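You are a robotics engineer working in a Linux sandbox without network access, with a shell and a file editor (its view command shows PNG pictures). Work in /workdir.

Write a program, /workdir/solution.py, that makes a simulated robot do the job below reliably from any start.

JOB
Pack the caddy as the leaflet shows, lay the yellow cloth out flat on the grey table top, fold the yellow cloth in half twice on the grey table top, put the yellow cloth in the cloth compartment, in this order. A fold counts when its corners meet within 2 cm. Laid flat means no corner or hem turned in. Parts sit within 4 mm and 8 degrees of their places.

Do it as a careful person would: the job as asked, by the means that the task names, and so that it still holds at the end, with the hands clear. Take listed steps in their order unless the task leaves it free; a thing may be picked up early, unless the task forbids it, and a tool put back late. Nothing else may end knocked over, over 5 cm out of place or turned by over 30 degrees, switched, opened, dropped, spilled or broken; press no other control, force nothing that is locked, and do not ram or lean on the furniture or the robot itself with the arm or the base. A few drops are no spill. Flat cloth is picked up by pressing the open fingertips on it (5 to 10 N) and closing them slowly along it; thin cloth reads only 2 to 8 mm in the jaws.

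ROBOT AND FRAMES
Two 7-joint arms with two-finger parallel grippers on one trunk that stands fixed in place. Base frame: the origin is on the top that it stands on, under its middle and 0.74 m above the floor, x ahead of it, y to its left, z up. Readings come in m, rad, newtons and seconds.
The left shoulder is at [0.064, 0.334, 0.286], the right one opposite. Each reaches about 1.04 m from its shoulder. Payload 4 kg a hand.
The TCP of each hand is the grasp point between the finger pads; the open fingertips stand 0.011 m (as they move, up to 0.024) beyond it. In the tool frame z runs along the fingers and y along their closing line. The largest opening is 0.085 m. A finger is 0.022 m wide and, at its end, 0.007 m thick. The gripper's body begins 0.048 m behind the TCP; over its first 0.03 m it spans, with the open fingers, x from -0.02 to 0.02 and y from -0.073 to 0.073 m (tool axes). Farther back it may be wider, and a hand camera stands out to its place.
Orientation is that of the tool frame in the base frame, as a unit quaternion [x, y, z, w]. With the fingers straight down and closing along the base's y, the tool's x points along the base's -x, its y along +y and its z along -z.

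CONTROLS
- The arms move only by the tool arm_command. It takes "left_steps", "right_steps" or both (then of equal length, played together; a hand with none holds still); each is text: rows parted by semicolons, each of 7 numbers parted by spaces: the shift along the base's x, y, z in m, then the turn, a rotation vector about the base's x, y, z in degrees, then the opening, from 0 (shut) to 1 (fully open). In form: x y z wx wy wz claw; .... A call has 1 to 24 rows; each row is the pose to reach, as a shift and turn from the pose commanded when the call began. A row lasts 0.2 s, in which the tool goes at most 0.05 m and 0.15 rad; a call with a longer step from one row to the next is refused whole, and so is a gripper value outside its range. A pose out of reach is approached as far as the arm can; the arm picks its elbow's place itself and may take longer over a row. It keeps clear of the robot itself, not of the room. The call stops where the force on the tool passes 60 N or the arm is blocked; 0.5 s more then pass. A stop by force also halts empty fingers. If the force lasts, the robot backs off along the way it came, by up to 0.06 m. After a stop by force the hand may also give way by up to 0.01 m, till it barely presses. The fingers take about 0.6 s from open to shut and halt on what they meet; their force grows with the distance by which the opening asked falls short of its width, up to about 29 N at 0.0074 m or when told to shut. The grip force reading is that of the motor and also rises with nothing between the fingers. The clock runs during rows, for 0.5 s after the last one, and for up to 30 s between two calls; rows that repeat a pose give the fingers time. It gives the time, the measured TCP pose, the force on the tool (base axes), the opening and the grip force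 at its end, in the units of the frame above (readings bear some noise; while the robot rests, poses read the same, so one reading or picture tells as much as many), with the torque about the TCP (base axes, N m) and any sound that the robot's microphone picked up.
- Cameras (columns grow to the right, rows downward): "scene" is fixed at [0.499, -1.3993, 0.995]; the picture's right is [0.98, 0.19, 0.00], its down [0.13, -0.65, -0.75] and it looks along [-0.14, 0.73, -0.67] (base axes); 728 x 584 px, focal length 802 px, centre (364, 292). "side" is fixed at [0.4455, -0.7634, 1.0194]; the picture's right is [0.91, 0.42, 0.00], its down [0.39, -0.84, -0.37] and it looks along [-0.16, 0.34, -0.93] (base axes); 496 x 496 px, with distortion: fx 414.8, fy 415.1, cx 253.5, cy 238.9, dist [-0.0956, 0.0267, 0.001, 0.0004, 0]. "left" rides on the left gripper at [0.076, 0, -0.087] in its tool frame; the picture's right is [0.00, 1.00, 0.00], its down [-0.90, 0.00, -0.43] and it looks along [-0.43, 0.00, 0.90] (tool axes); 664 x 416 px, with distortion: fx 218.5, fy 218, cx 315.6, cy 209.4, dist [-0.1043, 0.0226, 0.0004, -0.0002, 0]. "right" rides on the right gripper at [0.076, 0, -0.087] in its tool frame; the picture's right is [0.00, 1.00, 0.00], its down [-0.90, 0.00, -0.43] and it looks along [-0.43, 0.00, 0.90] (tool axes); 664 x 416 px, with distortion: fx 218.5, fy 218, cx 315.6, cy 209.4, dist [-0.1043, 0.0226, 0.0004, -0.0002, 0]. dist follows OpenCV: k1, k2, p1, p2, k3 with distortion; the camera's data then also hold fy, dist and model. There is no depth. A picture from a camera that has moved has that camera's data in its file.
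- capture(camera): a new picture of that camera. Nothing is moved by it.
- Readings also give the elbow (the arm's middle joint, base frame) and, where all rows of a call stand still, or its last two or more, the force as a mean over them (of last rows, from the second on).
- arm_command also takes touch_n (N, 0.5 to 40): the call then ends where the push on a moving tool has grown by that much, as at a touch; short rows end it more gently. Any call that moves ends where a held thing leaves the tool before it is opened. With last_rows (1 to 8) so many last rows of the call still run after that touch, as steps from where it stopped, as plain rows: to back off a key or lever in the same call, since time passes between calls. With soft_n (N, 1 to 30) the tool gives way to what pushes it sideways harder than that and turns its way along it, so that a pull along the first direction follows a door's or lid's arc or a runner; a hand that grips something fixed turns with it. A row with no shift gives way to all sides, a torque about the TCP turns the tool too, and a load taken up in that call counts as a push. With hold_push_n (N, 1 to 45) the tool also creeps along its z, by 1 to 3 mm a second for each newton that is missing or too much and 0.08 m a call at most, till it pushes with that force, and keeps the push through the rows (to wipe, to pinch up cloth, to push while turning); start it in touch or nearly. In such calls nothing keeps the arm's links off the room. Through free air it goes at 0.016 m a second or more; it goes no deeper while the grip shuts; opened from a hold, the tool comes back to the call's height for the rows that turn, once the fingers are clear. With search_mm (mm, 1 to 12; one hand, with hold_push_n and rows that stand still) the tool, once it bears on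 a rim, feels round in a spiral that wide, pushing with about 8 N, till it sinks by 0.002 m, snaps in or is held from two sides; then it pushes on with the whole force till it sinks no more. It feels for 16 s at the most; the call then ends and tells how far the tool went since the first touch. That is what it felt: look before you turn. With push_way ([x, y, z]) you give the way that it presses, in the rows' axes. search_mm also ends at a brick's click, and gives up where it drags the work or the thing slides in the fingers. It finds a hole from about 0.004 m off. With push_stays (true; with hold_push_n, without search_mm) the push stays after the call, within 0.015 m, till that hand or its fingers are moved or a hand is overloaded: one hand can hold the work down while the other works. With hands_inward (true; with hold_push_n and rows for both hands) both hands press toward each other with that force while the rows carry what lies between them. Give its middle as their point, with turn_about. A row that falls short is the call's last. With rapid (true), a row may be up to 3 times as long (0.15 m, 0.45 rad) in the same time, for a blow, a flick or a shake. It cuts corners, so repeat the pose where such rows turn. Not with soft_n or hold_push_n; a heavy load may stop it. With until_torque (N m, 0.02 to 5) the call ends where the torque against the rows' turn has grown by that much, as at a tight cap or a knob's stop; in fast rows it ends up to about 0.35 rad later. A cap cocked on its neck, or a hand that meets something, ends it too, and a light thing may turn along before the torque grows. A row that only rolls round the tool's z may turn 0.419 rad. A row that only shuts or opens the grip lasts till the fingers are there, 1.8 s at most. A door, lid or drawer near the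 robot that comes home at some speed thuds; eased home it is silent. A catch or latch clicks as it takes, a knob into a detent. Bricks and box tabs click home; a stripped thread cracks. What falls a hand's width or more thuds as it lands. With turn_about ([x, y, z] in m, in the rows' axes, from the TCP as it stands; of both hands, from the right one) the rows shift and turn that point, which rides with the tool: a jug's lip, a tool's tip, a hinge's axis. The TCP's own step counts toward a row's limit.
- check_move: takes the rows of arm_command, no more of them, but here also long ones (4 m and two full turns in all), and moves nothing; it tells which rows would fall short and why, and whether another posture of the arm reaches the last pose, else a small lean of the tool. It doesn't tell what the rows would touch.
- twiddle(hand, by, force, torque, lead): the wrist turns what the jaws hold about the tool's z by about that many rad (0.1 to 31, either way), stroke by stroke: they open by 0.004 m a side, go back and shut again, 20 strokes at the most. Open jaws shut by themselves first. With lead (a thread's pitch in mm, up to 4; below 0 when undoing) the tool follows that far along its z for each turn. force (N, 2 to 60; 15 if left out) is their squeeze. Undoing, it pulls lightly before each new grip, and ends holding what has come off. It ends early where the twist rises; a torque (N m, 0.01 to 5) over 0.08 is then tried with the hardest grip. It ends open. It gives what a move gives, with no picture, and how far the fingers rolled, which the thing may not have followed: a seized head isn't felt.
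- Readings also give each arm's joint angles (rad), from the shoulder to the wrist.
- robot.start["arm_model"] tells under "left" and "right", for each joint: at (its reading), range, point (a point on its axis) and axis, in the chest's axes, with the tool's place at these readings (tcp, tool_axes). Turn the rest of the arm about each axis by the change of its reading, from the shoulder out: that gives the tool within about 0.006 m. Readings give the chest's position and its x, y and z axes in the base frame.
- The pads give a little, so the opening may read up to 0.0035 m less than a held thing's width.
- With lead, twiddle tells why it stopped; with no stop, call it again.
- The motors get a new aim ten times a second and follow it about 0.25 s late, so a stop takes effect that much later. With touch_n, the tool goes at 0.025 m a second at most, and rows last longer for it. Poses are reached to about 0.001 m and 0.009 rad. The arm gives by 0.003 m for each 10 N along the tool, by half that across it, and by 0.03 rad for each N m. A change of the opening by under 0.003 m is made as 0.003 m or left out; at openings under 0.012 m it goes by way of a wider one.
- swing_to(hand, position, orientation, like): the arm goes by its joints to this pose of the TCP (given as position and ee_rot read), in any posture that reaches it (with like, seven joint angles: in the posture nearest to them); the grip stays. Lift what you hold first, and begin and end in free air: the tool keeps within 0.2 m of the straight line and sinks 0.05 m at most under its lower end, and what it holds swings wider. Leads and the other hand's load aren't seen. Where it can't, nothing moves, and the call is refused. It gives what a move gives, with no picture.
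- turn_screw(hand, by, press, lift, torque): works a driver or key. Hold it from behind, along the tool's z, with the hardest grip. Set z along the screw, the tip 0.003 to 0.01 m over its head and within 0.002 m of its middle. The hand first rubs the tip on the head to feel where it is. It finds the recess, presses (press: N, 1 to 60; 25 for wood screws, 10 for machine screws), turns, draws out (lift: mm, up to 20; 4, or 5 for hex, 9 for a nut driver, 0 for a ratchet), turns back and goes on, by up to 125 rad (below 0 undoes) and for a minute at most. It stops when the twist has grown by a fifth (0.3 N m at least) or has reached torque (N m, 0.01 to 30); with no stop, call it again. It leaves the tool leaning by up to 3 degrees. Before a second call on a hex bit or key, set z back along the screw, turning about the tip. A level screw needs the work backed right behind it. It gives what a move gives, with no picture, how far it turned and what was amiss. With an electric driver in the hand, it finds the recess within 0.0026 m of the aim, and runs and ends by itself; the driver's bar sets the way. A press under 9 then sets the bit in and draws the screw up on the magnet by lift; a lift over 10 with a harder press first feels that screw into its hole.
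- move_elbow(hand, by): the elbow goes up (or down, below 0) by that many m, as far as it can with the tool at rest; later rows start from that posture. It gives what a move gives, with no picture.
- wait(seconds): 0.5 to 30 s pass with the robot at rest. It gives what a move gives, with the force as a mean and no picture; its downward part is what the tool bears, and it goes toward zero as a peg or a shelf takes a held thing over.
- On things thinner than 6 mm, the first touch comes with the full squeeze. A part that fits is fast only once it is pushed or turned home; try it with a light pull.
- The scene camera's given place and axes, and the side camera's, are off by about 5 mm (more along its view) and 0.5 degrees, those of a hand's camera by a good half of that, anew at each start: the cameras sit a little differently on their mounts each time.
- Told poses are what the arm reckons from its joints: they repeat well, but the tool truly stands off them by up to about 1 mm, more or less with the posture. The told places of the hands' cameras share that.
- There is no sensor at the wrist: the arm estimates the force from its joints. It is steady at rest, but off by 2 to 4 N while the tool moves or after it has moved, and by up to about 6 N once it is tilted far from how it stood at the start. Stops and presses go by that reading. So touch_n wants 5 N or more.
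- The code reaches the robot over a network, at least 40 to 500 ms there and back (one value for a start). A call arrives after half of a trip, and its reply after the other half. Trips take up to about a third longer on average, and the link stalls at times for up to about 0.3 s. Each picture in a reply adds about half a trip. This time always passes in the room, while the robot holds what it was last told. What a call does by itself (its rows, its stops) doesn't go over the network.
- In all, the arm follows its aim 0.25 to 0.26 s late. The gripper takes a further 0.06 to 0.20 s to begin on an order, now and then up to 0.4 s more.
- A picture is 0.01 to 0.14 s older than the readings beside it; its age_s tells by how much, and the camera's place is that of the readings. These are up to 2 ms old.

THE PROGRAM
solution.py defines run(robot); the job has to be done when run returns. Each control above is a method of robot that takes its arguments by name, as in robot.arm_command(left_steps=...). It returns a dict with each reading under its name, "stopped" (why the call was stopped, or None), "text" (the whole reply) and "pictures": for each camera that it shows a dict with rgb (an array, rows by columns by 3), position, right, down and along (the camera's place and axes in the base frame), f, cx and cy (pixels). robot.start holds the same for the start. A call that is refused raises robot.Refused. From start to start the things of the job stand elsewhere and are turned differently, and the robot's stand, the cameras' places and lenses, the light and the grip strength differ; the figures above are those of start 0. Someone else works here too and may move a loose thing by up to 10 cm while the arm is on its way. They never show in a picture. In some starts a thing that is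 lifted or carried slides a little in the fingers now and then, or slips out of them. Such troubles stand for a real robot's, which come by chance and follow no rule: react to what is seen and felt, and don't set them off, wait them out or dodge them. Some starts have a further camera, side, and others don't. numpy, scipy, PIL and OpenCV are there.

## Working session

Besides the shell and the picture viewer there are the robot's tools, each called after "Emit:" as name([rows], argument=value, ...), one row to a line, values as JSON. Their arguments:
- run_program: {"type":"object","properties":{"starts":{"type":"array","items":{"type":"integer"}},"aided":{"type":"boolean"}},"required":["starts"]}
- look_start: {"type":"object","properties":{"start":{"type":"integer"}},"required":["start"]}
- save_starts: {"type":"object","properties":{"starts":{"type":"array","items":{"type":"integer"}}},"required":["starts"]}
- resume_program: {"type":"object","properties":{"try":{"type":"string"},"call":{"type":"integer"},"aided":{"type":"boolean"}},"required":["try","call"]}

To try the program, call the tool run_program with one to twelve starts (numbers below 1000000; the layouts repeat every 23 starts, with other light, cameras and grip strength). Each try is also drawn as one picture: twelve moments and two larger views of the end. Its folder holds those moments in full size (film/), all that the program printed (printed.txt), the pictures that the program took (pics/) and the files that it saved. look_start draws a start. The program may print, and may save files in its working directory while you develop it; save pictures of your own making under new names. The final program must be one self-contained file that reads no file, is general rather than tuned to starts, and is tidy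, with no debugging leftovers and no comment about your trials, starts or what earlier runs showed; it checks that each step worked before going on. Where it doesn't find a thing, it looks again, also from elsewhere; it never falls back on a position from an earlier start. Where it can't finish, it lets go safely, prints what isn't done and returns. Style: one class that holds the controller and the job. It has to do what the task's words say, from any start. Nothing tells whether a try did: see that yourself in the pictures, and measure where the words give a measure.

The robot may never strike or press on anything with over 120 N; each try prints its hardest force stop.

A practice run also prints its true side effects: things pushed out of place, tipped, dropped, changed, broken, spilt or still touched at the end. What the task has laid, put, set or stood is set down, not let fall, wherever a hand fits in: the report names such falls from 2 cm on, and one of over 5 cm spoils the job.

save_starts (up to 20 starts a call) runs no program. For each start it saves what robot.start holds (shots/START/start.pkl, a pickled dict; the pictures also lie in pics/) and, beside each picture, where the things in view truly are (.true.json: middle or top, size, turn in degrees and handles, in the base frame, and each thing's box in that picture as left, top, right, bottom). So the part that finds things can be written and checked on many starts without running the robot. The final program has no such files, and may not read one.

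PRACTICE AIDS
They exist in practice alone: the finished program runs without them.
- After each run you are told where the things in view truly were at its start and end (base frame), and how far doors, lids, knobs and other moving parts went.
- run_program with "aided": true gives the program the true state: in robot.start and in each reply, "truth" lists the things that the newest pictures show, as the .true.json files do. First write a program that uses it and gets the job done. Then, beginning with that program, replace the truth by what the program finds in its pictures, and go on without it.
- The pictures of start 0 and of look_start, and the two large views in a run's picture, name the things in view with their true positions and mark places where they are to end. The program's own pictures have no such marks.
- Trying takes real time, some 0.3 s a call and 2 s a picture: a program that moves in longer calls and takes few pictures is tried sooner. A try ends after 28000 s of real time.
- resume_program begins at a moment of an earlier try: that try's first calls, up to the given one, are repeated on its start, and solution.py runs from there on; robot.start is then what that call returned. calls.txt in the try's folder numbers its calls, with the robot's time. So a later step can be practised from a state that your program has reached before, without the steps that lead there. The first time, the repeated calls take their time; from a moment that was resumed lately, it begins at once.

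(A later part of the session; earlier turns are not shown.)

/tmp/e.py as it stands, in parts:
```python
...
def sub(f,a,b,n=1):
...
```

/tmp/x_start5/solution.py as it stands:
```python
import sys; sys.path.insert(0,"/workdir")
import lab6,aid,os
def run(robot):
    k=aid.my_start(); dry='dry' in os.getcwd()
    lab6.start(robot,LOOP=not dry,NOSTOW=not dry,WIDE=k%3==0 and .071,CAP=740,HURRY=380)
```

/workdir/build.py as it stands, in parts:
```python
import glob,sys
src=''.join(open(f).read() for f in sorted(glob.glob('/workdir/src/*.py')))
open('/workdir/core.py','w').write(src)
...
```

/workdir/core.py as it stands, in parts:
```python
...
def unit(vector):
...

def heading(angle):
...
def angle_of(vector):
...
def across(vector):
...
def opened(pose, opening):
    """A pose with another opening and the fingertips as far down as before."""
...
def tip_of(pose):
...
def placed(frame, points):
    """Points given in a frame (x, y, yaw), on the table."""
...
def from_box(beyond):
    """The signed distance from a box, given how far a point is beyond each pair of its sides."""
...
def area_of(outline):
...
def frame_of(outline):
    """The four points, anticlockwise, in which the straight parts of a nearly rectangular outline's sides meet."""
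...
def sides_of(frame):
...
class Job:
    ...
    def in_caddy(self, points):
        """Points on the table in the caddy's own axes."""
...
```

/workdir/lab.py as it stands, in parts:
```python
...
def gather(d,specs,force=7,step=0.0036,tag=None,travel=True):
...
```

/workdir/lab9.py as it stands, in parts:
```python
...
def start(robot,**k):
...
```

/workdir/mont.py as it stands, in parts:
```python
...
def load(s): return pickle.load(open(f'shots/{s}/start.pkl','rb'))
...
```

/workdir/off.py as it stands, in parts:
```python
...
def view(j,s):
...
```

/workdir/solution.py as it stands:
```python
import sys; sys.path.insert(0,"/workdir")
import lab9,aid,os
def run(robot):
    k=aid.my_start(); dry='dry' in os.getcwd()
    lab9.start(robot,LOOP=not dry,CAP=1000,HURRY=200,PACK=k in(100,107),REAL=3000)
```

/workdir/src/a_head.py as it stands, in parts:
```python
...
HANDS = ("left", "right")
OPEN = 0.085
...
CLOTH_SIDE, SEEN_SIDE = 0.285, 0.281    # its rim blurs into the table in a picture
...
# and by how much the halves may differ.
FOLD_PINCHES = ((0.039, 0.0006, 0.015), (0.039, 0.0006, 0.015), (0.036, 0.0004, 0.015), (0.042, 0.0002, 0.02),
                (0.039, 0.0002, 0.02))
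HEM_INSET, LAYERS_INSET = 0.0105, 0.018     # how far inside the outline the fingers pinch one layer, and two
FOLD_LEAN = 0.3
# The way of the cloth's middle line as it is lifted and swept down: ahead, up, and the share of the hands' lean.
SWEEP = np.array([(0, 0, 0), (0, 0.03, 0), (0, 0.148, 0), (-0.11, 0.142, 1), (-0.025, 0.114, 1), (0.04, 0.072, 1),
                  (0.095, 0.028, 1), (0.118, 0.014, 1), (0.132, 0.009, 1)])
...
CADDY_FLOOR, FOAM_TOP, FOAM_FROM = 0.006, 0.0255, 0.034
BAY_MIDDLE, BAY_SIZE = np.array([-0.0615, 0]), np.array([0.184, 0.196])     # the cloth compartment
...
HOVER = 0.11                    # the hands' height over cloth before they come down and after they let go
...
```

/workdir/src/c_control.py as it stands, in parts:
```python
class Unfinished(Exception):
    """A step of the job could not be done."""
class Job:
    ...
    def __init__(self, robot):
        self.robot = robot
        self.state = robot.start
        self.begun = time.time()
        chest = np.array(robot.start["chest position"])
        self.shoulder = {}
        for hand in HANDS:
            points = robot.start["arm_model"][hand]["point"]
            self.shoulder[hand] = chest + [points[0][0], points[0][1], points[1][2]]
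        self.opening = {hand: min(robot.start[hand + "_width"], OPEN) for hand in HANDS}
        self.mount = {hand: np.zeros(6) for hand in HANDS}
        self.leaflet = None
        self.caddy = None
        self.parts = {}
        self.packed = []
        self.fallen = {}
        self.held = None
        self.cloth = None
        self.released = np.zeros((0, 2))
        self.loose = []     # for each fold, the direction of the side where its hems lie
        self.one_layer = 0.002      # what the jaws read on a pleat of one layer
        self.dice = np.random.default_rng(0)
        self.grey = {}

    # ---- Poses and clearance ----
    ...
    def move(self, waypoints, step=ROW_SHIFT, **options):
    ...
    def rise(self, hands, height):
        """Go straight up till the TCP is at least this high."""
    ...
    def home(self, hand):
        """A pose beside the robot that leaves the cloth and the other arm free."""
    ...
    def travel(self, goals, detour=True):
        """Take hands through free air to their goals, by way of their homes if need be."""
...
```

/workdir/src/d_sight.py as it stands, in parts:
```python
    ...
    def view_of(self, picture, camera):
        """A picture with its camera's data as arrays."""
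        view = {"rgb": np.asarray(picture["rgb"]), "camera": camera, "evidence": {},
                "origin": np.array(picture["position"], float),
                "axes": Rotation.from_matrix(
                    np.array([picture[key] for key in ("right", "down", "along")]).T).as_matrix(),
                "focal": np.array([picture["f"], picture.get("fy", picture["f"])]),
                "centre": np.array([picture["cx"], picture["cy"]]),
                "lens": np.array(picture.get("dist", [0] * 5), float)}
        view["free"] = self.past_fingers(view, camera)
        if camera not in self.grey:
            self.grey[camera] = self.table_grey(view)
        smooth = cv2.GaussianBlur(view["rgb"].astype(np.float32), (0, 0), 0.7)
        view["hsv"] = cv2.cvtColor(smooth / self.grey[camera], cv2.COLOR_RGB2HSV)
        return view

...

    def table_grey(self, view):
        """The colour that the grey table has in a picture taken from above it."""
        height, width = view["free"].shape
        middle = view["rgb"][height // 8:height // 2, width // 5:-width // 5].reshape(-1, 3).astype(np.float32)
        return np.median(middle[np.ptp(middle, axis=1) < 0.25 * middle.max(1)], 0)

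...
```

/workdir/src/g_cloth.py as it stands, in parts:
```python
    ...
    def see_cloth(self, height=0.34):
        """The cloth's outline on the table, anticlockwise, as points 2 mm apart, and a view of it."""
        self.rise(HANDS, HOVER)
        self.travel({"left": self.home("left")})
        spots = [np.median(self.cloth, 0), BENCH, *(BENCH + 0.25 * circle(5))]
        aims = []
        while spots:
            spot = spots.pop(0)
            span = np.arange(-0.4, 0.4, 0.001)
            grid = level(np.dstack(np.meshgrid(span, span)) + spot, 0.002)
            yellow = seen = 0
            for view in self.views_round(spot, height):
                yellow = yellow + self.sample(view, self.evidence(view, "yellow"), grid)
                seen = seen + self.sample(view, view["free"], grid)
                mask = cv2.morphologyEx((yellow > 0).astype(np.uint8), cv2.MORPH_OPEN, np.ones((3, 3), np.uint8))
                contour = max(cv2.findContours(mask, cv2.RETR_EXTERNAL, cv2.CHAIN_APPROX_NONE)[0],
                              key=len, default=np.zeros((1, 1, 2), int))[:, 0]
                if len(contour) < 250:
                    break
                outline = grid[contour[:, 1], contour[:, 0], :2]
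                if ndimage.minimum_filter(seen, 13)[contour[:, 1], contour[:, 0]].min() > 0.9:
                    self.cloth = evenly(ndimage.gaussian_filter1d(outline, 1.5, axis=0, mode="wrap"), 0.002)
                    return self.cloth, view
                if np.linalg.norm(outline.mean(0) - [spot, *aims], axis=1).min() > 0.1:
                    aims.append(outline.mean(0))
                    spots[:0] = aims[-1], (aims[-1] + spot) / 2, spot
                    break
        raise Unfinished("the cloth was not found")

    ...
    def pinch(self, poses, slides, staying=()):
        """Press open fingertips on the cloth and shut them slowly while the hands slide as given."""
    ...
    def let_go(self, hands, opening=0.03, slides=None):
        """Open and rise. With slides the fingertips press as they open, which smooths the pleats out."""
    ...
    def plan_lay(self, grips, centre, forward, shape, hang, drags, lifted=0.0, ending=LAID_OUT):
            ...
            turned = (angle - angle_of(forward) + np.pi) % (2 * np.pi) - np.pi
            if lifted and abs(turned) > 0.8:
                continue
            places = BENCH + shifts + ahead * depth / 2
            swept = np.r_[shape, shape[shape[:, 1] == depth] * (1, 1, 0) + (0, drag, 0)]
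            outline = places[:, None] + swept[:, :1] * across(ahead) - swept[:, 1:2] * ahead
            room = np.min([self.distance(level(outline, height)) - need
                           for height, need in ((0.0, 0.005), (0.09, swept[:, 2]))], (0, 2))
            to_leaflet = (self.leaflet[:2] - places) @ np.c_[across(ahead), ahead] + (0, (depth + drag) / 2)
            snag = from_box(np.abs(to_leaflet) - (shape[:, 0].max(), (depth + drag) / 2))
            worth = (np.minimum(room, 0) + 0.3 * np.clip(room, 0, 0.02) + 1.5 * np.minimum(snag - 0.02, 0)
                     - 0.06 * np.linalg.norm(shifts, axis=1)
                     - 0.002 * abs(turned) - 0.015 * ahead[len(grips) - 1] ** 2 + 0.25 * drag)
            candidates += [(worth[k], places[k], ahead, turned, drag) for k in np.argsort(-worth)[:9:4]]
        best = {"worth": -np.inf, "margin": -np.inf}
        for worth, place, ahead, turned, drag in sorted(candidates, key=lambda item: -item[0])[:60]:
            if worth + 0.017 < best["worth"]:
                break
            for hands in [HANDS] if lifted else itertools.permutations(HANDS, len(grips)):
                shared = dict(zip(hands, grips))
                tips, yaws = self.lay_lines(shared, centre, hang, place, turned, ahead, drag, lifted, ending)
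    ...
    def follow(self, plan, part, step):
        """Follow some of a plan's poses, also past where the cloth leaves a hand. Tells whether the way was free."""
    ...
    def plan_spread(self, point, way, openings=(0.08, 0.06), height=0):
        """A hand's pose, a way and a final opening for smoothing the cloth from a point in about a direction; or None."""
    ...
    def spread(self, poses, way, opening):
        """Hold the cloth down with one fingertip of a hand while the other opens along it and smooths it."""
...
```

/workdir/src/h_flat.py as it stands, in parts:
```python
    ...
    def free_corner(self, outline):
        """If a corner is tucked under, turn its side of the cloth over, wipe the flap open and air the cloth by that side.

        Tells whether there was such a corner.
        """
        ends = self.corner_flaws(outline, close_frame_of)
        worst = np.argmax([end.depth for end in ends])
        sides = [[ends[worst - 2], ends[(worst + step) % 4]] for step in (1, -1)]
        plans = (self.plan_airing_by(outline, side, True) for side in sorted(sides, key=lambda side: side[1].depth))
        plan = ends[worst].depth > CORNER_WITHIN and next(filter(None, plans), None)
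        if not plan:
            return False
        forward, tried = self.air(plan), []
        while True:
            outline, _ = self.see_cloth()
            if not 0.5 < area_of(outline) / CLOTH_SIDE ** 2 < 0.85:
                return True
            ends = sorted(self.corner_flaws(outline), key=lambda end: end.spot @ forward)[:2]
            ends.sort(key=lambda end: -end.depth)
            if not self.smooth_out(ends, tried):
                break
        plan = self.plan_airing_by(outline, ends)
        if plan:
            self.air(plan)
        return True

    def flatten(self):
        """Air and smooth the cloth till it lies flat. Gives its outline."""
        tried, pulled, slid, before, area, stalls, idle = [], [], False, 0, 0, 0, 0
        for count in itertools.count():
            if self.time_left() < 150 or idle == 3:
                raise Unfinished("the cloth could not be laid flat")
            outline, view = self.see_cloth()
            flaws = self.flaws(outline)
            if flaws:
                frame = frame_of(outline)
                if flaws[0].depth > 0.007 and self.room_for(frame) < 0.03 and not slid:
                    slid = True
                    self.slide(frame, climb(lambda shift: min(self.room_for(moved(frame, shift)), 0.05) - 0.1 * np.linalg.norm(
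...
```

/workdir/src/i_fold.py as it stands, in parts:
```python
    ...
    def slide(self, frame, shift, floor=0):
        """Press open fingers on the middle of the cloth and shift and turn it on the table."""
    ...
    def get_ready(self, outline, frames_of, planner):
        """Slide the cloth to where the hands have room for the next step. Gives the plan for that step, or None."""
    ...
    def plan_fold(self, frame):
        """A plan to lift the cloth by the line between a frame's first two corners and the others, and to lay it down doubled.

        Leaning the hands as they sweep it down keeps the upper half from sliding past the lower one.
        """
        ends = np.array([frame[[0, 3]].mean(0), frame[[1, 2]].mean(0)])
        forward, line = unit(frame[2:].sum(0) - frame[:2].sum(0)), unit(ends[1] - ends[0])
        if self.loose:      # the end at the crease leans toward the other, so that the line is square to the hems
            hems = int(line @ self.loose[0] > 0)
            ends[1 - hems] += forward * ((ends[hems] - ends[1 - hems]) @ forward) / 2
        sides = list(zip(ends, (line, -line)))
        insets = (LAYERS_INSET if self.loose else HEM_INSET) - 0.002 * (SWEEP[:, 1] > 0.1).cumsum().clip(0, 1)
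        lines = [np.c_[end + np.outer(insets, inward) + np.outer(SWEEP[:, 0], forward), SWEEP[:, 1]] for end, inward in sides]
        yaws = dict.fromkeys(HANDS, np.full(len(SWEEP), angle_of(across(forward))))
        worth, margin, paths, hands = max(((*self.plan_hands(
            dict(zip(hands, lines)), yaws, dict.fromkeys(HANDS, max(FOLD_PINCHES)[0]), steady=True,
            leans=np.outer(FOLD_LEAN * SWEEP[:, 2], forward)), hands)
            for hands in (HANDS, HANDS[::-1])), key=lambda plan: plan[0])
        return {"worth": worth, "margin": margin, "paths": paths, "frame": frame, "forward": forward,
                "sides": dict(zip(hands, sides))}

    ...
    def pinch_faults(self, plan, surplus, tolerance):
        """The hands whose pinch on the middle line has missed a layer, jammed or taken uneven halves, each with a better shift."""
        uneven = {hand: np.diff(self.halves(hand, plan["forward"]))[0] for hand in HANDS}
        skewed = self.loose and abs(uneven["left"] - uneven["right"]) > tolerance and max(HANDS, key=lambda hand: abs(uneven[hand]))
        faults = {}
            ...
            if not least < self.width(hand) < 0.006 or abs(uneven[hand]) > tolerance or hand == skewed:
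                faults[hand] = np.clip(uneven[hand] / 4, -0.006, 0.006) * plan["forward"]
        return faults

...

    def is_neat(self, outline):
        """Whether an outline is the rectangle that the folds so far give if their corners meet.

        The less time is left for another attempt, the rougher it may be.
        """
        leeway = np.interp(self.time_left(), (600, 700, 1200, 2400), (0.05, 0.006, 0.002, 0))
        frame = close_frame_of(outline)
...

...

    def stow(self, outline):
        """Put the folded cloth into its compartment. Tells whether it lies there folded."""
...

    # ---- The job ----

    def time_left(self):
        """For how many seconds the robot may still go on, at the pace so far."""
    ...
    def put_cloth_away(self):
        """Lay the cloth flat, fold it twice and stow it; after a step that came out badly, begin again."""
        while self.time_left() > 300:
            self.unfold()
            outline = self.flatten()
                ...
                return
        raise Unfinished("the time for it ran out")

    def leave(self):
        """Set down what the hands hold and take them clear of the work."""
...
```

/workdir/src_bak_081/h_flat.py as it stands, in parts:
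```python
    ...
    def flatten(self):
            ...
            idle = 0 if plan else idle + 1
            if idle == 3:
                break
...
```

```bash
cd /workdir; grep -h -A1 -E "^f2.* o(6[0-9]|7[0-9])=" runs/07*/printed.txt runs/08*/printed.txt | grep -v "^--" | sed -E 's/ t-?[0-9][0-9,-]*//g' | cut -c1-230 | head -80
```

```text
f2[333]728s m10 L0.3 p 0.1 0.0 o39=8,27 l w8 h131,130 r* w27 h98,0 o39=32 r* w32 h97,14 o45=32 r* w32 h94,15 o33=0 o39=0 r* w0 h0,0 o71=0 o39=0 r* w0 h0,0 MISSNot done: lay out, fold and stow the cloth (time cap).
 end 868s
f2[130]326s m3 L0.3 p 0.1 0.1 o39=27 o71=27 l w27 h119,119 t r* w27 h113,111
  hang w27,27 z3,17,19,17 | 8,4,1 -10,-14,2 0,5,6 1,5,6 max 25  | S9 141,145,148,145 0.99 ok
f2[190]474s m3 L0.3 p 0.1 0.1 o39=15 o71=29 l* w29 h109,114 r w15 h131,127 t
  hang w29,15 z15,53,26,21 | -16,2,1 2,7,1 -6,-5,3 20,-3,8 max 36  | S13 147,140,151,145 1.03 BAD
```

```bash
cd /workdir; grep -l -E "o(5[5-9]|6[0-9]|7[0-9])" runs/0[678]*/printed.txt | cut -d/ -f2 | tr '\n' ' '; echo; for f in $(grep -l -E "o(5[5-9]|6[0-9]|7[0-9])" runs/0[78]*/printed.txt); do awk '/^f2/{p=1} /^(stow|unfold|flat|f1)/{p=0} p' $f | sed -E 's/ t-?[0-9][0-9,-]*//g' | tr '\n' ' ' | sed 's/f2\[/\nf2[/g' | grep -E "o(5[5-9]|6[0-9]|7[0-9])" | cut -c1-250; done
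```

```text
077_start47 079_start62 079_start63 079_start64 079_start65 079_start66 079_start67 079_start68 079_start69 079_start70 079_start73 080_start74 080_start78 080_start84 081_start88 081_start92 081_start94 
f2[228]501s m1 L0.3 p 0.2 0.1   o39 l* w20 h128,124 r w20 h145,130 t   o71 l* w32 h101,96 r w29 h115,106 t   hang w32,29 z31,45,43,56 | 4,19,2 -16,-14,6 11,-15,7 0,11,10 max 39  | S16 140,153,149,143 1.04 BAD 27a 25a 24a 25a 22a 21a 26a 30ANot done: 
f2[179]406s m1 L0.3 p 0.2 0.1   o71 l w24 h116,103 t r* w28 h109,98   hang w24,28 z28,31,33,42 | -4,-17,1 -5,2,1 -2,13,1 12,1,1 max 30  | S11 104,114,133,140 1.12 BAD 21a 48A 84A 96g10 HURRY 
f2[295]668s m7 L0.3 p 0.2 0.2   o71 l* w24 h113,109 r w24 h118,115 t   hang w24,24 z42,16,20,44 | 16,9,1 -11,-10,1 -14,-11,3 9,12,6 max 37  | S18 162,143,145,144 1.02 BAD 28a 31A 37A 31a 36ANot done: lay out, fold and stow the cloth (time cap).  end 
f2[145]394s m7 L0.3 p 0.0 0.3   o39 l w23 h121,114 t r* w23 h127,118   o71 r* w36 h109,103   hang w23,36 z51,33,46,34 | -4,-8,1 6,1,1 -10,-5,1 7,12,2 max 22  | S10 148,142,143,155 0.99 BAD 
f2[294]773s m7 L0.3 p 0.2 0.2   o39 l* w36 h123,126 r w21 h120,130 t   o71 l* w36 h98,105 r w27 h86,99 t   hang w36,27 z36,52,36,30 | 6,10,1 -6,0,2 -4,-4,11 4,-6,16 max 17  | S18 143,141,150,149 0.98 BAD 
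f2[243]633s m6 L0.3 p 0.4 0.0   o71 l* w29 h101,114 r w25 h99,117 t   o39 r w25 h108,114 t   hang w29,25 z35,32,19,36 | 4,3,1 3,0,2 -8,-4,4 1,1,10 max 14  | S16 142,133,144,154 1.01 BAD 
f2[372]811s m5 L0.3 p 0.3 0.0   o39 l* w19 h133,135 r w19 h126,132 t   o71 l* w96 h113,90 r w28 h105,96 t   o55 l* w99 h102,107   o33 l* w109 h112,123   o63 l* w99 h103,111   o45 l* w37 h113,108   hang w37,28 z31,33,39,50 | -12,7,1 -13,5,1 21,-7,1 5,
f2[249]599s m6 L0.3 p 0.1 0.2   o71 l* w26 h115,105 r w36 h96,102 t   hang w26,36 z63,35,26,56 | 23,16,1 -7,-9,1 -19,-13,3 3,6,10 max 48  | S18 131,152,145,138 1.05 BAD 26a 21a 20a 20a 20a 19aNot done: lay out, fold and stow the cloth (time cap).  en
f2[105]276s m10 L0 p 0.3 0.0   o39 l w21 h139,132 t r* w21 h124,135   o71 l w32 h95,125 t r* w32 h108,108   o55 l w32 h96,124 t   o33 l w23 h113,123 t   hang w23,32 z33,45,29,31 | -4,-8,1 13,12,2 -4,-4,2 -5,1,3 max 26  | S6 146,150,142,148 1.05 BAD 2
f2[333]728s m10 L0.3 p 0.1 0.0 o39=8,27 l w8 h131,130 r* w27 h98,0 o39=32 r* w32 h97,14 o45=32 r* w32 h94,15 o33=0 o39=0 r* w0 h0,0 o71=0 o39=0 r* w0 h0,0 MISSNot done: lay out, fold and stow the cloth (time cap).  end 868s 
f2[130]326s m3 L0.3 p 0.1 0.1 o39=27 o71=27 l w27 h119,119 t r* w27 h113,111   hang w27,27 z3,17,19,17 | 8,4,1 -10,-14,2 0,5,6 1,5,6 max 25  | S9 141,145,148,145 0.99 ok 
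f2[190]474s m3 L0.3 p 0.1 0.1 o39=15 o71=29 l* w29 h109,114 r w15 h131,127 t   hang w29,15 z15,53,26,21 | -16,2,1 2,7,1 -6,-5,3 20,-3,8 max 36  | S13 147,140,151,145 1.03 BAD 
f2[431]948s m18 p 0.0 0.3 o39=21,17 l w21 h133,131 t r* w17 h129,128 o39=21 r* w21 h131,125 o45=21 r* w21 h129,124 o33=21 r* w21 h129,132 o55=23 r* w21 h127,131 MISSNot done: lay out, fold and stow the cloth (time cap).  end 1064s 
f2[145]406s m20 p 0.0 0.3 o39=20,17 l w20 h127,130 t r* w17 h127,131 o39=20 r* w20 h124,131 o45=17 r* w17 h107,133 o33=20 r* w20 h137,128 o55=20 r* w20 h121,130 MISS | S9 142,261,127,264 1.07 BAD 
f2[331]792s m18 p 0.3 0.0 o39=17,29 l* w17 h114,127 r w29 h118,126 t o39=19 l* w19 h107,120 o45=19 l* w19 h106,113 o33=19 l* w19 h95,119 o55=77 l* w77 h90,107 MISS | S22 200,146,289,189 0.93 BAD 
```

```bash
cd /workdir; cat src/e_room.py; grep -n "self.look(\|\"left\"" src/*.py | grep -v c_control; for d in runs/084_*; do stat -c '%y %n' $d/printed.txt; done; ls -la --time-style=full-iso runs/084_start98 | head -20; stat -c '%y' solution.py
```

```text
    # ---- Leaflet and caddy ----

    def find_leaflet(self, views, near=None):
        """Place the leaflet by the lower and left edges of its face. Tells whether it was seen."""
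        along = np.linspace(0.01, 0.4, 14)
        slope = np.linspace(0.01, 0.16, 10)

        def rim(inset):
            spots = np.r_[np.c_[along, np.full(14, inset)], np.c_[np.full(10, inset), slope]]
            rise = np.maximum(spots[:, 1], 0)
            return np.c_[spots[:, 0], spots[:, 1] - rise * (1 - np.sin(LEAFLET_LEAN)),
                         rise * np.cos(LEAFLET_LEAN)]

        spots = np.r_[rim(0.007), rim(-0.007)]
        signs = np.repeat((1, -1), len(spots) // 2) / len(spots)

        def score(frames):
            axes = heading(frames[:, 2]).T[:, None]
            flat = frames[:, None, :2] + spots[:, :1] * axes + spots[:, 1:2] * axes[..., ::-1] * (-1, 1)
            points = np.dstack([flat, np.broadcast_to(spots[:, 2], flat.shape[:2])])
            return sum(self.sample(view, self.evidence(view, "paper"), points) @ signs for view in views)

        if near is None:
            shifts = np.array(list(itertools.product(np.arange(-0.5, 0.2, 0.008), np.arange(0.06, 0.36, 0.008))))
            corners = placed(np.array([*self.caddy[:2], WALL[0] - np.pi / 2]), shifts)
            frames = [level(corners, WALL[0] - np.pi / 2 + turn) for turn in np.arange(-0.3, 0.31, 0.04)]
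            near = np.concatenate(frames)[np.concatenate([score(group) for group in frames]).argmax()]
        frame, value = climb(lambda trial: score(trial[None])[0], near, (0.004, 0.004, 0.02), 2)
        if value > 0.3:
            self.leaflet = frame
        return value > 0.3

    def room_distance(self, points):
        """How far points are from the leaning leaflet and from the wall behind it."""
        edge = heading(self.leaflet[2])
        offset, height = points[..., :2] - self.leaflet[:2], points[..., 2]
        along, back = offset @ edge, offset @ across(edge)
        beyond = np.stack([
            np.maximum(-along, along - LEAFLET_SIZE[0]),
            np.maximum(height * np.sin(LEAFLET_LEAN) - back * np.cos(LEAFLET_LEAN),
                       back - LEAFLET_SIZE[1]),
            height - LEAFLET_SIZE[2]], -1)
        return np.minimum(from_box(beyond) - 0.005, WALL[1] - points[..., :2] @ heading(WALL[0]))

    def in_caddy(self, points):
        """Points on the table in the caddy's own axes."""
        axis = heading(self.caddy[2])
        return (points - self.caddy[:2]) @ np.c_[axis, across(axis)]

    def seat(self, name, frame=None):
        """Where a part's foot is once it is packed."""
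        return level(placed(self.caddy if frame is None else frame, PARTS[name].hole[:2]), CADDY_FLOOR)

    def parts_over_caddy(self, held, frame=None):
        return [*held, *((name, self.seat(name, frame), UP) for name in self.packed)]

    def match_caddy(self, view, held, middle, reach, yaws, cell):
        """The caddy's frame that best fits the blue and the foam in a picture, and the share that fits."""
        half = int(0.21 / cell)
        span = np.arange(-half - int(reach / cell), half + int(reach / cell) + 1) * cell
        grid = np.dstack(np.meshgrid(span, span, indexing="ij"))
        shown = 1 - self.covered(view, self.parts_over_caddy(held))
        *maps, visible = (self.sample(view, image * shown, level(grid + middle, FOAM_TOP)) for image in (
            self.evidence(view, "blue"), self.evidence(view, "foam"), view["free"]))
        window = grid[len(span) // 2 - half:len(span) // 2 + half + 1,
                      len(span) // 2 - half:len(span) // 2 + half + 1]
        best = (-np.inf, None)
        for yaw in yaws:
            local = window @ np.c_[heading(yaw), across(heading(yaw))]
            beyond = (np.abs(local) - CADDY_SIZE[:2] / 2).max(-1)
            foam = (beyond < -0.004) & (local[..., 0] > FOAM_FROM)
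            holes = np.any([np.linalg.norm(local - part.hole[:2], axis=-1) < part.hole[2]
                            for part in PARTS.values()], 0)
            ring = (beyond > 0) & (beyond < 0.02)
            patterns = [1.0 * ((beyond < 0) & ~foam) - ring - (foam & ~holes),
                        1.0 * (foam & ~holes) - 0.5 * (foam & holes)]
            weight = np.abs(patterns).sum(0)
            blue, grey, seen = (cv2.matchTemplate(image, pattern.astype(np.float32), cv2.TM_CCORR)
                                for image, pattern in zip((*maps, visible), (*patterns, weight)))
            fit = (blue + grey) / (seen + 0.1 * weight.sum())
            if fit.max() > best[0]:
                shift = (np.array(np.unravel_index(fit.argmax(), fit.shape)) - len(fit) // 2) * cell
                best = fit.max(), np.array([*(middle + shift), yaw])
        return best[1], best[0]

    def find_caddy(self, view, held=()):
        """The caddy's frame to a few mm, or None: first where it stood, then all over the picture."""
        frame, share = self.caddy, 0
        if frame is not None:
            frame, share = self.match_caddy(view, held, frame[:2], 0.012, frame[2] + np.arange(-2, 3) * 0.02, 0.002)
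        if share < 0.55:
            middle = self.cast(view, view["centre"], 0)[0] if self.caddy is None else self.caddy[:2]
            rough, _ = self.match_caddy(view, held, middle, 0.3, np.radians(np.arange(0, 360, 5)), 0.006)
            frame, share = self.match_caddy(view, held, rough[:2], 0.012, rough[2] + np.arange(-3, 4) * 0.02, 0.002)
        return frame if share > 0.4 else None

    def hole_rims(self, view, frame, reach, hidden):
        """Pixels on the rims of the empty holes, with each one's hole."""
        image = cv2.GaussianBlur(np.log(view["rgb"].astype(np.float32) + 12), (0, 0), 0.7)
        offsets = np.arange(-reach, reach, 0.0002)
        found = []
        for name, part in PARTS.items():
            if name in self.packed:
                continue
            rays = circle(36)[:, None] * (part.hole[2] + offsets)[:, None]
            points = level(placed(frame, part.hole[:2] + rays), FOAM_TOP)
            slopes = np.linalg.norm(
                ndimage.gaussian_filter1d(self.sample(view, image, points), 2, 1, order=1), axis=2)
            seen = self.sample(view, view["free"] * (1 - hidden), points).min(1) > 0.99
            for ray, slope in zip(points[seen], slopes[seen]):
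                before, here, after = slope[:-2], slope[1:-1], slope[2:]
                peaks = np.flatnonzero((here > before) & (here >= after) & (here > 0.45 * slope.max()))
                if len(peaks):
                    k = peaks[-1]
                    share = 0.5 * (before[k] - after[k]) / (before[k] - 2 * here[k] + after[k])
                    found.append([*self.project(view, ray[k + 1] + share * (ray[1] - ray[0])), *part.hole])
        return np.reshape(found, (-1, 5))

    def rim_errors(self, view, frame, rims):
        spots = self.cast(view, rims[:, :2], FOAM_TOP)
        return np.linalg.norm(spots - placed(frame, rims[:, 2:4]), axis=1) - rims[:, 4]

    def gauge_caddy(self, view, held=(), tolerance=0.0006):
        """The caddy's frame from the rims of its empty holes, and those rims; None if they don't show."""
        frame = rough = self.find_caddy(view, held)
        if frame is None:
            return None, None
        hidden = self.covered(view, self.parts_over_caddy(held, frame))
        for reach in (0.004, 0.0014 + tolerance):
            rims = self.hole_rims(view, frame, reach, hidden)
            if len(rims) < 14:
                return None, None
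            frame = optimize.least_squares(
                lambda trial: np.r_[self.rim_errors(view, trial, rims), (trial - rough) * (0.05, 0.05, 0.02)],
                frame, loss="soft_l1", f_scale=tolerance / 2, x_scale=(1, 1, 10)).x
        sharp = np.abs(self.rim_errors(view, frame, rims)) < tolerance
        return (frame, rims[sharp]) if sharp.mean() > 0.6 else (None, None)

    def calibrate(self, views):
        """Find how the right camera sits on its mount from views of the holes from several sides."""
        def errors(values):
            self.mount["right"] = values[3:]
            return np.concatenate([self.rim_errors(view, values[:3], rims) for view, rims in sightings]
                                  + [values[3:] * np.repeat((0.7, 0.45), 3)])

        for tolerance in (0.004, 0.0012, 0.0006):
            sightings = [(view, self.gauge_caddy(view, tolerance=tolerance)[1]) for view in views]
            sightings = [(view, rims) for view, rims in sightings if rims is not None]
            if len(sightings) < 3:
                return False
            values = optimize.least_squares(errors, np.r_[self.caddy, self.mount["right"]], x_scale="jac").x
            self.caddy, spread = values[:3], np.median(np.abs(errors(values)))
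        return spread < 0.0004
src/a_head.py:16:HANDS = ("left", "right")
src/f_pack.py:10:                yield self.look()
src/f_pack.py:18:                yield self.look()
src/f_pack.py:82:            for view in itertools.chain([self.look()], self.lookouts()):
src/f_pack.py:151:                    if name not in self.note_parts(self.look()):
src/f_pack.py:288:            view = self.look()
src/f_pack.py:330:                view = self.look()
src/g_cloth.py:7:        self.travel({"left": self.home("left")})
src/g_cloth.py:190:                if len(hands) == 2 and min(tips["left"][:, 1] - tips["right"][:, 1]) < -0.06:
src/h_flat.py:50:        line = (tip_of(poses["left"]) - tip_of(poses["right"]))[:2]
src/i_fold.py:74:        view = self.look(hand)
src/i_fold.py:81:        skewed = self.loose and abs(uneven["left"] - uneven["right"]) > tolerance and max(HANDS, key=lambda hand: abs(uneven[hand]))
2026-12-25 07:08:03.335508502 +0000 runs/084_start100/printed.txt
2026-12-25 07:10:47.947515445 +0000 runs/084_start101/printed.txt
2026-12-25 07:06:24.211504321 +0000 runs/084_start102/printed.txt
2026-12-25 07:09:52.137219165 +0000 runs/084_start103/printed.txt
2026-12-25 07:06:54.415505595 +0000 runs/084_start104/printed.txt
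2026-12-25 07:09:59.135513386 +0000 runs/084_start105/printed.txt
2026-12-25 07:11:51.211518113 +0000 runs/084_start106/printed.txt
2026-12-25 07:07:32.491507201 +0000 runs/084_start107/printed.txt
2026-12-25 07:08:03.279885295 +0000 runs/084_start108/printed.txt
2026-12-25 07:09:50.075513004 +0000 runs/084_start109/printed.txt
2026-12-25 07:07:44.097903755 +0000 runs/084_start98/printed.txt
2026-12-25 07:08:14.223508961 +0000 runs/084_start99/printed.txt
total 51200
drwxr-xr-x   4 agent agent     4096 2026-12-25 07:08:26.775509490 +0000 .
drwxr-xr-x 272 agent agent    12288 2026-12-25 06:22:13.291392509 +0000 ..
-rw-r--r--   1 agent agent    11066 1970-01-01 00:00:00.000000000 +0000 calls.txt
drwxr-xr-x   2 agent agent     4096 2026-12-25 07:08:26.687509487 +0000 film
-rw-r--r--   1 agent agent  1295933 1970-01-01 00:00:00.000000000 +0000 film.png
-rw-r--r--   1 agent agent    87279 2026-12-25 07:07:44.097903755 +0000 log.txt
drwxr-xr-x   2 agent agent     4096 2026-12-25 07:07:09.879203590 +0000 pics
-rw-r--r--   1 agent agent     1293 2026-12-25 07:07:44.097903755 +0000 printed.txt
-rw-r--r--   1 agent agent 50990735 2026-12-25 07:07:44.127507692 +0000 shots.pkl
-rw-r--r--   1 agent agent      207 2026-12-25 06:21:08.867439951 +0000 solution.py
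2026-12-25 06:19:27.298882444 +0000
```

```bash
cd /workdir; sed -n 1,100p src/f_pack.py; cat > /tmp/a.py <<'E'
import pickle,glob,numpy as np
for f in sorted(glob.glob('/workdir/shots/*/start.pkl'))[:24]:
    s=pickle.load(open(f,'rb')); r=[]
    for h in ('left','right'):
        rgb=np.asarray(s['pictures'][h]['rgb']); H,W=rgb.shape[:2]
        m=rgb[H//8:H//2,W//5:-W//5].reshape(-1,3).astype(np.float32); k=np.ptp(m,axis=1)<.25*m.max(1)
        r.append((np.median(m[k],0),round(k.mean(),2)))
    print(f.split('/')[-2],*r)
E
python3 /tmp/a.py; grep -n "pictures" dry.py dryrun.py fake.py dev.py aid.py | head -20; grep -n "grey" dry.py dryrun.py fake.py dev.py aid.py
```

```text
    # ---- Looking round ----

    def lookouts(self):
        """Pictures of the table from one place after another."""
        table = np.array([0, 0, WALL[0] - np.pi / 2])
        for along, toward, facing in LOOKOUTS:
            pose = self.viewpoint("right", placed(table, (along, toward)), LOOK_HEIGHT, table[2] + np.radians(facing))
            if self.travel({"right": pose}):
                yield self.look()

    def views_round(self, spot, height):
        """Pictures of a spot from one side after another."""
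        for turn in (225, 135, 45, 315, 180, 90):
            poses = [self.viewpoint("right", spot, height + lift, np.radians(turn)) for lift in (0, 0.03, 0.06, 0.1)]
            pose = next((pose for pose in poses if self.margin({"right": pose[None]}) > 0.02), None)
            if pose is not None and self.travel({"right": pose}):
                yield self.look()

    def survey(self):
        """Find the caddy, the leaflet and the parts, and learn how the right camera sits."""
        self.rise(HANDS, LOOK_HEIGHT)
        self.travel({hand: self.home(hand) for hand in HANDS})
        views = []
        for view in self.lookouts():
            views.append(view)
            if self.caddy is None:
                self.caddy = self.find_caddy(view)
            if self.caddy is not None and len(views) > 1 and self.find_leaflet(views):
                break
        else:
            raise Unfinished("the caddy and the leaflet were not found")
        for view in views[::-1]:
            self.note_parts(view)
        self.cloth = np.concatenate([self.cloth_spots(view) for view in views])
        close = []
        for view in self.views_round(placed(self.caddy, (0.095, 0)), 0.14):
            close.append(view)
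            if len(close) >= 4 and self.calibrate(close):
                return
        if not self.calibrate(close):
            raise Unfinished("the caddy's holes could not be made out")

    def cloth_spots(self, view):
        """Spots on the table that a picture shows the cloth on."""
        mask = cv2.erode((self.evidence(view, "yellow") > 0.5).astype(np.uint8), np.ones((5, 5), np.uint8))
        pixels = np.argwhere(mask[::4, ::4])[:, ::-1] * 4
        return self.cast(view, pixels, 0.005) if len(pixels) else np.zeros((0, 2))

    def follow_caddy(self, view):
        frame = self.find_caddy(view)
        if frame is not None and np.linalg.norm(frame[:2] - self.caddy[:2]) > 0.008:
            self.caddy = frame

    def search_fallen(self, name, spot):
        """Look round a spot for a part that has fallen. Tells whether it was found."""
        for _ in range(3):
            views = list(itertools.islice(self.views_round(spot, 0.17), 3))
            if len(views) < 2:
                return False
            self.follow_caddy(views[-1])
            sighting = self.find_fallen(views, name, spot)
            if sighting is None:
                return False
            self.parts[name] = sighting[:2]
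            if np.linalg.norm(sighting.foot[:2] - spot) < 0.09:
                break
            spot = sighting.foot[:2]
        foot, axis = self.parts[name]
        if abs(axis[2]) > 0.975:
            plumb = UP * np.sign(axis[2])
            self.parts[name] = foot + (axis - plumb) * PARTS[name].height / 2, plumb
        self.fallen[name] = foot[:2]
        return True

    def search_part(self, name):
        """Look for a part where it was, then all over the table. Tells whether it was found."""
        pose = self.pose("right")
        pose[[2, 6]] = max(pose[2], 0.2), OPEN
        self.move({"right": pose})
        if name not in self.fallen:
            for view in itertools.chain([self.look()], self.lookouts()):
                self.follow_caddy(view)
                if name in self.note_parts(view):
                    return True
            self.fallen[name] = pose[:2]
        spots = [self.fallen[name] + 0.2 * way for way in np.r_[[(0, 0)], circle(6)]]
        return any(self.search_fallen(name, spot) for spot in spots if self.on_table(spot))

    # ---- Packing ----

    def grip_pose(self, name, stance, yaw, pitch, opening):
        """The pose in which the right hand takes hold of a part with a given foot and axis."""
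        part = PARTS[name]
        foot, axis = stance
        lying = abs(axis[2]) < 0.5
        depth = min(part.radius - 0.003, 0.012) if lying else 0.004
        along = part.tips + 0.004 if axis[2] > -0.5 else min(part.height - part.tips, 0.012)
        point = foot + axis * along - depth * (UP + level(heading(yaw), 0) * np.tan(pitch))
        if lying:
0 (array([147., 144., 137.], dtype=float32), np.float64(0.87)) (array([217., 200., 172.], dtype=float32), np.float64(0.99))
1 (array([127., 133., 134.], dtype=float32), np.float64(0.86)) (array([117., 120., 118.], dtype=float32), np.float64(0.73))
10 (array([123., 129., 133.], dtype=float32), np.float64(0.83)) (array([134., 144., 149.], dtype=float32), np.float64(0.72))
11 (array([140., 150., 161.], dtype=float32), np.float64(0.86)) (array([156., 158., 152.], dtype=float32), np.float64(0.98))
12 (array([167., 161., 154.], dtype=float32), np.float64(0.93)) (array([175., 166., 165.], dtype=float32), np.float64(0.84))
13 (array([151., 151., 148.], dtype=float32), np.float64(0.91)) (array([132., 129., 127.], dtype=float32), np.float64(0.81))
14 (array([147., 153., 154.], dtype=float32), np.float64(0.9)) (array([176., 176., 174.], dtype=float32), np.float64(0.65))
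15 (array([152., 147., 137.], dtype=float32), np.float64(0.94)) (array([208., 203., 178.], dtype=float32), np.float64(1.0))
16 (array([166., 173., 169.], dtype=float32), np.float64(0.95)) (array([166., 165., 154.], dtype=float32), np.float64(0.76))
17 (array([141., 139., 136.], dtype=float32), np.float64(0.94)) (array([145., 149., 154.], dtype=float32), np.float64(0.84))
18 (array([144., 143., 140.], dtype=float32), np.float64(0.88)) (array([199., 199., 179.], dtype=float32), np.float64(0.98))
19 (array([148., 143., 141.], dtype=float32), np.float64(0.98)) (array([177., 175., 172.], dtype=float32), np.float64(0.86))
2 (array([170., 168., 162.], dtype=float32), np.float64(0.97)) (array([251., 239., 210.], dtype=float32), np.float64(0.99))
20 (array([138., 145., 151.], dtype=float32), np.float64(0.97)) (array([162., 171., 183.], dtype=float32), np.float64(0.78))
21 (array([168., 184., 191.], dtype=float32), np.float64(0.89)) (array([207., 213., 190.], dtype=float32), np.float64(0.99))
22 (array([155., 161., 169.], dtype=float32), np.float64(0.88)) (array([137., 140., 145.], dtype=float32), np.float64(0.75))
23 (array([135., 133., 124.], dtype=float32), np.float64(0.88)) (array([161., 157., 145.], dtype=float32), np.float64(0.81))
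24 (array([132., 132., 130.], dtype=float32), np.float64(0.86)) (array([178., 171., 166.], dtype=float32), np.float64(0.74))
25 (array([146., 146., 148.], dtype=float32), np.float64(0.95)) (array([142., 146., 150.], dtype=float32), np.float64(0.77))
26 (array([168., 169., 171.], dtype=float32), np.float64(0.89)) (array([158., 162., 171.], dtype=float32), np.float64(0.83))
27 (array([164., 161., 150.], dtype=float32), np.float64(0.89)) (array([156., 155., 149.], dtype=float32), np.float64(0.83))
28 (array([164., 164., 162.], dtype=float32), np.float64(0.96)) (array([140., 139., 138.], dtype=float32), np.float64(0.91))
29 (array([156., 154., 154.], dtype=float32), np.float64(0.97)) (array([146., 146., 145.], dtype=float32), np.float64(0.72))
3 (array([146., 150., 145.], dtype=float32), np.float64(0.91)) (array([122., 125., 122.], dtype=float32), np.float64(0.82))
dryrun.py:12:    def capture(s,camera): return {'pictures':{camera:S0['pic']},'truth':truth()}
dev.py:70:        p=r['pictures'][c]
dev.py:77:        for a in s.shots: a['read']={k:v for k,v in a['read'].items() if k not in('pictures','truth')}
aid.py:14:                c=kw['camera']; j.shots.append(dict(cam=c,tag=j.tag,pic=r['pictures'][c],truth=r.get('truth'),n=s.n,mount=j.mount.get(c,np.zeros(6)).copy(),read={a:b for a,b in j.state.items() if a not in('pictures','truth','arm_model','text')},marks=[]))
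```

```bash
cd /workdir; cp -r src src_bak_084; cp src_bak_081/g_cloth.py src/g_cloth.py; cat > /tmp/ed.py <<'E'
exec(open('/tmp/e.py').read())
A,C,D,G,H,I=('/workdir/src/'+n for n in('a_head.py','c_control.py','d_sight.py','g_cloth.py','h_flat.py','i_fold.py'))
# table colour
sub(C,'        self.grey = {}\n','        self.grey = {"left": self.table_grey(robot.start["pictures"]["left"])}\n')
sub(D,'self.grey[camera] = self.table_grey(view)','self.grey[camera] = self.table_grey(picture)')
sub(D,'''    def table_grey(self, view):
        """The colour that the grey table has in a picture taken from above it."""
        height, width = view["free"].shape
        middle = view["rgb"][height // 8:height // 2, width // 5:-width // 5].reshape(-1, 3).astype(np.float32)
''','''    def table_grey(self, picture):
        """The colour that the grey table has in a picture taken from above it."""
        height, width, _ = np.shape(picture["rgb"])
        middle = np.float32(picture["rgb"])[height // 8:height // 2, width // 5:-width // 5].reshape(-1, 3)
''')
# time
sub(G,'''        self.rise(HANDS, HOVER)
        self.travel({"left": self.home("left")})
''','''        if self.time_left() < 0:
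            raise Unfinished("the time for it ran out")
        self.rise(HANDS, HOVER)
        self.travel({"left": self.home("left")})
''')
sub(H,'if self.time_left() < 150 or idle == 3:','if idle == 3:')
# the trunk
sub(G,'''            to_leaflet = (self.leaflet[:2] - places) @ np.c_[across(ahead), ahead] + (0, (depth + drag) / 2)
            snag = from_box(np.abs(to_leaflet) - (shape[:, 0].max(), (depth + drag) / 2))
            worth = (np.minimum(room, 0) + 0.3 * np.clip(room, 0, 0.02) + 1.5 * np.minimum(snag - 0.02, 0)
                     - 0.06 * np.linalg.norm(shifts, axis=1)
''','''            to_leaflet, to_trunk = (
                from_box(np.abs((spot - places) @ np.c_[across(ahead), ahead] + (0, (depth + drag) / 2))
                         - (shape[:, 0].max(), (depth + drag) / 2)) for spot in (self.leaflet[:2], np.zeros(2)))
            worth = (np.minimum(room, 0) + 0.3 * np.clip(room, 0, 0.02) + 1.5 * np.minimum(to_leaflet - 0.02, 0)
                     + 5 * np.minimum(to_trunk - 0.02, 0) - 0.06 * np.linalg.norm(shifts, axis=1)
''')
# fold
sub(A,'''FOLD_PINCHES = ((0.039, 0.0006, 0.015), (0.039, 0.0006, 0.015), (0.036, 0.0004, 0.015), (0.042, 0.0002, 0.02),
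                (0.039, 0.0002, 0.02))
''','''FOLD_PINCHES = ((0.039, 0.0005, 0.015), (0.039, 0.0004, 0.018), (0.036, 0.0003, 0.02))
''')
sub(A,'FOLD_LEAN = 0.3\n','LAYERS_TILT, FOLD_LEAN = 0.2, 0.3   # how a hand leans to pinch two hems, and both hands as they sweep the cloth down\n')
sub(I,'''        if self.loose:      # the end at the crease leans toward the other, so that the line is square to the hems
            hems = int(line @ self.loose[0] > 0)
''','''        tilts = np.zeros((2, 2))
        if self.loose:      # the end at the crease shifts toward the other, so that the line is square to the hems
            hems = int(line @ self.loose[0] > 0)
            tilts[hems] = LAYERS_TILT * unit(ends[hems] - ends[1 - hems])
''')
sub(I,'''            dict(zip(hands, lines)), yaws, dict.fromkeys(HANDS, max(FOLD_PINCHES)[0]), steady=True,
            leans=np.outer(FOLD_LEAN * SWEEP[:, 2], forward)), hands)
''','''            dict(zip(hands, lines)), yaws, dict.fromkeys(HANDS, max(FOLD_PINCHES)[0]), tilts=dict(zip(hands, tilts)),
            steady=True, leans=np.outer(FOLD_LEAN * SWEEP[:, 2], forward)), hands)
''')
sub(I,'''                faults[hand] = np.clip(uneven[hand] / 4, -0.006, 0.006) * plan["forward"]
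''','''                faults[hand] = (np.clip(uneven[hand] / 4, -0.006, 0.006) * plan["forward"]
                                + 0.004 * (self.width(hand) <= least) * inward)
''')
sub(I,'''    def is_neat(self, outline):
        """Whether an outline is the rectangle that the folds so far give if their corners meet.
''','''    def is_neat(self, outline, leeway=0.0):
        """Whether an outline is, within a leeway, the rectangle that the folds so far give if their corners meet.
''')
sub(I,'leeway = np.interp(self.time_left(), (600, 700, 1200, 2400), (0.05, 0.006, 0.002, 0))','leeway += np.interp(self.time_left(), (600, 700, 1200, 2400), (0.05, 0.006, 0.002, 0))')
sub(I,'''            outline, _ = self.see_cloth()
            if not self.is_neat(outline):
''','''            outline, _ = self.see_cloth()
            if len(self.loose) == 2:
                return self.settle(outline)
            if not self.is_neat(outline):
''')
s=open(I).read()
a=s.index('    def stow(self, outline):'); b=s.index('    # ---- The job ----')
s=s[:a]+'''    def gather(self, outline):
        """Pinch the loose corners of the folded cloth and raise them a little. Gives the plan for stowing it, or None."""
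        for _ in range(3):
            plan = self.get_ready(outline, self.from_loose_corner, self.plan_stow)
            if plan is None:
                break
            if self.pinch({"right": plan["paths"]["right"][0]}, {"right": np.zeros(2)}):
                self.follow(plan, slice(1, 3), 0.02)
                return plan
            self.let_go(["right"], OPEN)
            outline, _ = self.see_cloth()
        return None

    def wipe_corner(self, pose, way, floor):
        """Let go of the gathered corners at a pose and smooth them out in a direction. Gives the cloth's outline."""
        self.let_go(["right"], 0.046)
        wipe = self.plan_spread(tip_of(pose)[:2] - 0.045 * way, way, (0.07, 0.06), floor)
        if wipe:
            self.spread(*wipe)
        return self.see_cloth()[0]

    def settle(self, outline):
        """Raise the loose corners of the folded cloth, so that none stays tucked in, and lay them down together.

        Gives its new outline, or None if they do not meet.
        """
        leeway = 0.007 if self.is_neat(outline) else 0.002
        for _ in range(2):
            plan = self.is_neat(outline, 0.01) and self.gather(outline)
            if not plan:
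                break
            outward = unit(plan["frame"][0] - plan["frame"].mean(0))
            pose = opened(plan["paths"]["right"][0], 0) + np.r_[-0.003 * outward, 0.01, np.zeros(4)]
            self.move({"right": pose}, 0.015)
            outline = self.wipe_corner(pose, outward, 0)
            if self.is_neat(outline, leeway):
                return outline
        return None

    def stow(self, outline):
        """Put the folded cloth into its compartment. Tells whether it lies there folded."""
        plan = self.gather(outline)
        if plan is None:
            return False
        self.follow(plan, slice(3, -4), 0.03)
        self.follow(plan, slice(-4, None), 0.02)
        self.cloth = placed(self.caddy, BAY_MIDDLE)[None]
        self.loose = [heading(angle_of(plan["forward"]) + turn) for turn in (np.pi / 4, -np.pi / 4)]
        outline = self.wipe_corner(plan["paths"]["right"][-1], plan["forward"], CADDY_FLOOR)
        for _ in range(3):
            frame = frame_of(outline)
            if sides_of(frame).max() > 0.18 or not 0.19 < area_of(outline) / CLOTH_SIDE ** 2 < 0.31:
                break
            if from_box(np.abs(self.in_caddy(outline) - BAY_MIDDLE) - BAY_SIZE / 2).max() < -0.001:
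                return self.time_left() < 1500 or self.is_neat(outline, 0.004)
            turn = (self.caddy[2] - angle_of(frame[1] - frame[0]) + np.pi / 4) % (np.pi / 2) - np.pi / 4
            self.slide(frame, np.r_[placed(self.caddy, BAY_MIDDLE) - frame.mean(0), turn], CADDY_FLOOR)
            outline, _ = self.see_cloth()
        return False

'''+s[b:]
open(I,'w').write(s)
sub(I,'''        while self.time_left() > 300:
''','''        while True:
''')
sub(I,'''                return
        raise Unfinished("the time for it ran out")
''','''                return
''')
E
python3 /tmp/ed.py && python3 build.py && cat dryrun.py; sed -n 1,60p dry.py
```

```text
"""dry run of solution.py: kinematic robot, synthetic cloth frame. usage: dryrun.py start [yaw x y]"""
import os,sys,copy
from ca import *
import dry,aid,solution
from aid import true_room
st=int(sys.argv[1]); A=list(map(float,sys.argv[2:]))+[0,.22,0][len(sys.argv)-2:]
S0=shots('041_start1')[6]
FR=[placed(np.r_[A[1],A[2],np.radians(A[0])],np.array([(1,1),(-1,1),(-1,-1),(1,-1)])*.1405)]; OWN=[FR[0].copy()]
def truth(): return [dict(name='yellow cloth',own_corners=level(OWN[0],.05).tolist(),lies_open=1)]
class Rob(dry.R):
    start=Fake(st).start
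    def capture(s,camera): return {'pictures':{camera:S0['pic']},'truth':truth()}
    def arm_command(s,**k):
        r=dry.R.arm_command(s,**k); r.pop('truth',None); return r
rob=Rob(None)
def survey(d): true_room(d,layout(st)); d.packed=list(PARTS); d.cloth=np.array([[.15,-.18]]); d.rise(HANDS,.36); d.go_home()
def see(d,*a,**k):
    d.rise(HANDS,HOVER); d.go_home(); v=d.look(); d.cloth=evenly(FR[0],.002); return d.cloth,v
J=core.Job; _s,_t,_l=J.slide,J.sweep_down,J.let_go
def slide(d,fr,sh,*a):
    c=d.cloth; _s(d,fr,sh,*a)
    if c is d.cloth: return print(' NOSLIDE',end='')
    m=FR[0].mean(0); FR[0]=moved(FR[0],sh); OWN[0]=placed(np.r_[m,0]+sh,OWN[0]-m)
def turn_over(d,plan):
    r=_t(d,plan); f=plan['forward']; m=FR[0].mean(0)
    for X,k in((FR,1),(OWN,2)): X[0]=X[0]-k*np.outer(np.maximum((X[0]-m)@f,0),f)+.13*f
    return r
def let_go(d,hands,opening=.03,slides=None):
    _l(d,hands,opening,slides)
    if opening==.046: FR[0]=placed(d.caddy,BAY_MIDDLE+.017+np.array([(1,1),(-1,1),(-1,-1),(1,-1)])*.071); OWN[0]=np.tile(FR[0][np.argmax(FR[0]@np.sum(d.loose,0))],(4,1))
_h=J.halves; TR=[0]
def halves(d,h,f):
    _h(d,h,f); TR[0]+=1
    return (.1,.14) if os.environ.get('RETRY') and TR[0]%4==1 else (.1,.11)
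_w=J.width
J.width=lambda d,h:_w(d,h)+(.001 if d.loose else 0)
J.slide,J.sweep_down,J.let_go,J.halves=slide,turn_over,let_go,halves
if os.environ.get('SHEAR'): FR[0][:2]+=(.014,0); FR[0][1]+=(0,-.01); OWN[0]=FR[0].copy()
_p=J.pull_taut
def pull_taut(d,o,p):
    r=_p(d,o,p)
    if len(p)>1 or p and not r: FR[0]=square_near(FR[0]); OWN[0]=FR[0].copy()
    return r
J.pull_taut=pull_taut
def air(d,*a,**k): raise core.Unfinished('AIR')
J.air=air if not os.environ.get("AIR") else J.air
if os.environ.get('HOOK'): exec(open(os.environ['HOOK']).read())
_i=aid.Dev.__init__
def init(d,r): _i(d,r); rob.j=d
aid.Dev.__init__=init
J.survey=survey; J.see_cloth=see; J.pack=lambda *a,**k:True
os.makedirs(f'/tmp/dry_start{st}',exist_ok=True); os.chdir(f'/tmp/dry_start{st}'); solution.run(rob)
from off import *
class R:
    class Refused(Exception): pass
    def __init__(s,j): s.j=j
    def arm_command(s,**k):
        j=s.j; st=dict(j.state)
        for h in HANDS:
            if h+'_steps' in k:
                T=np.array([r.split() for r in k[h+'_steps'].split(';')],float); assert len(T)<=24
                assert np.linalg.norm(np.diff(np.r_[np.zeros((1,3)),T[:,:3]],axis=0),axis=1).max()<(.15 if k.get('rapid') else .05)
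                r=T[-1]; st[h+'_position']=list(st[h+'_position']+r[:3]); st[h+'_ee_rot']=list((Rotation.from_rotvec(r[3:6],degrees=True)*Rotation.from_quat(st[h+'_ee_rot'])).as_quat()); st[h+'_width']=max(r[6]*.085,.002)
                st[h+'_elbow']=j.elbows(h,np.array(st[h+'_position'])-Rotation.from_quat(st[h+'_ee_rot']).apply([0,0,.31]))
        st['stopped']=None; return st
    def swing_to(s,**k): return s.j.state
    move_elbow=wait=swing_to
```

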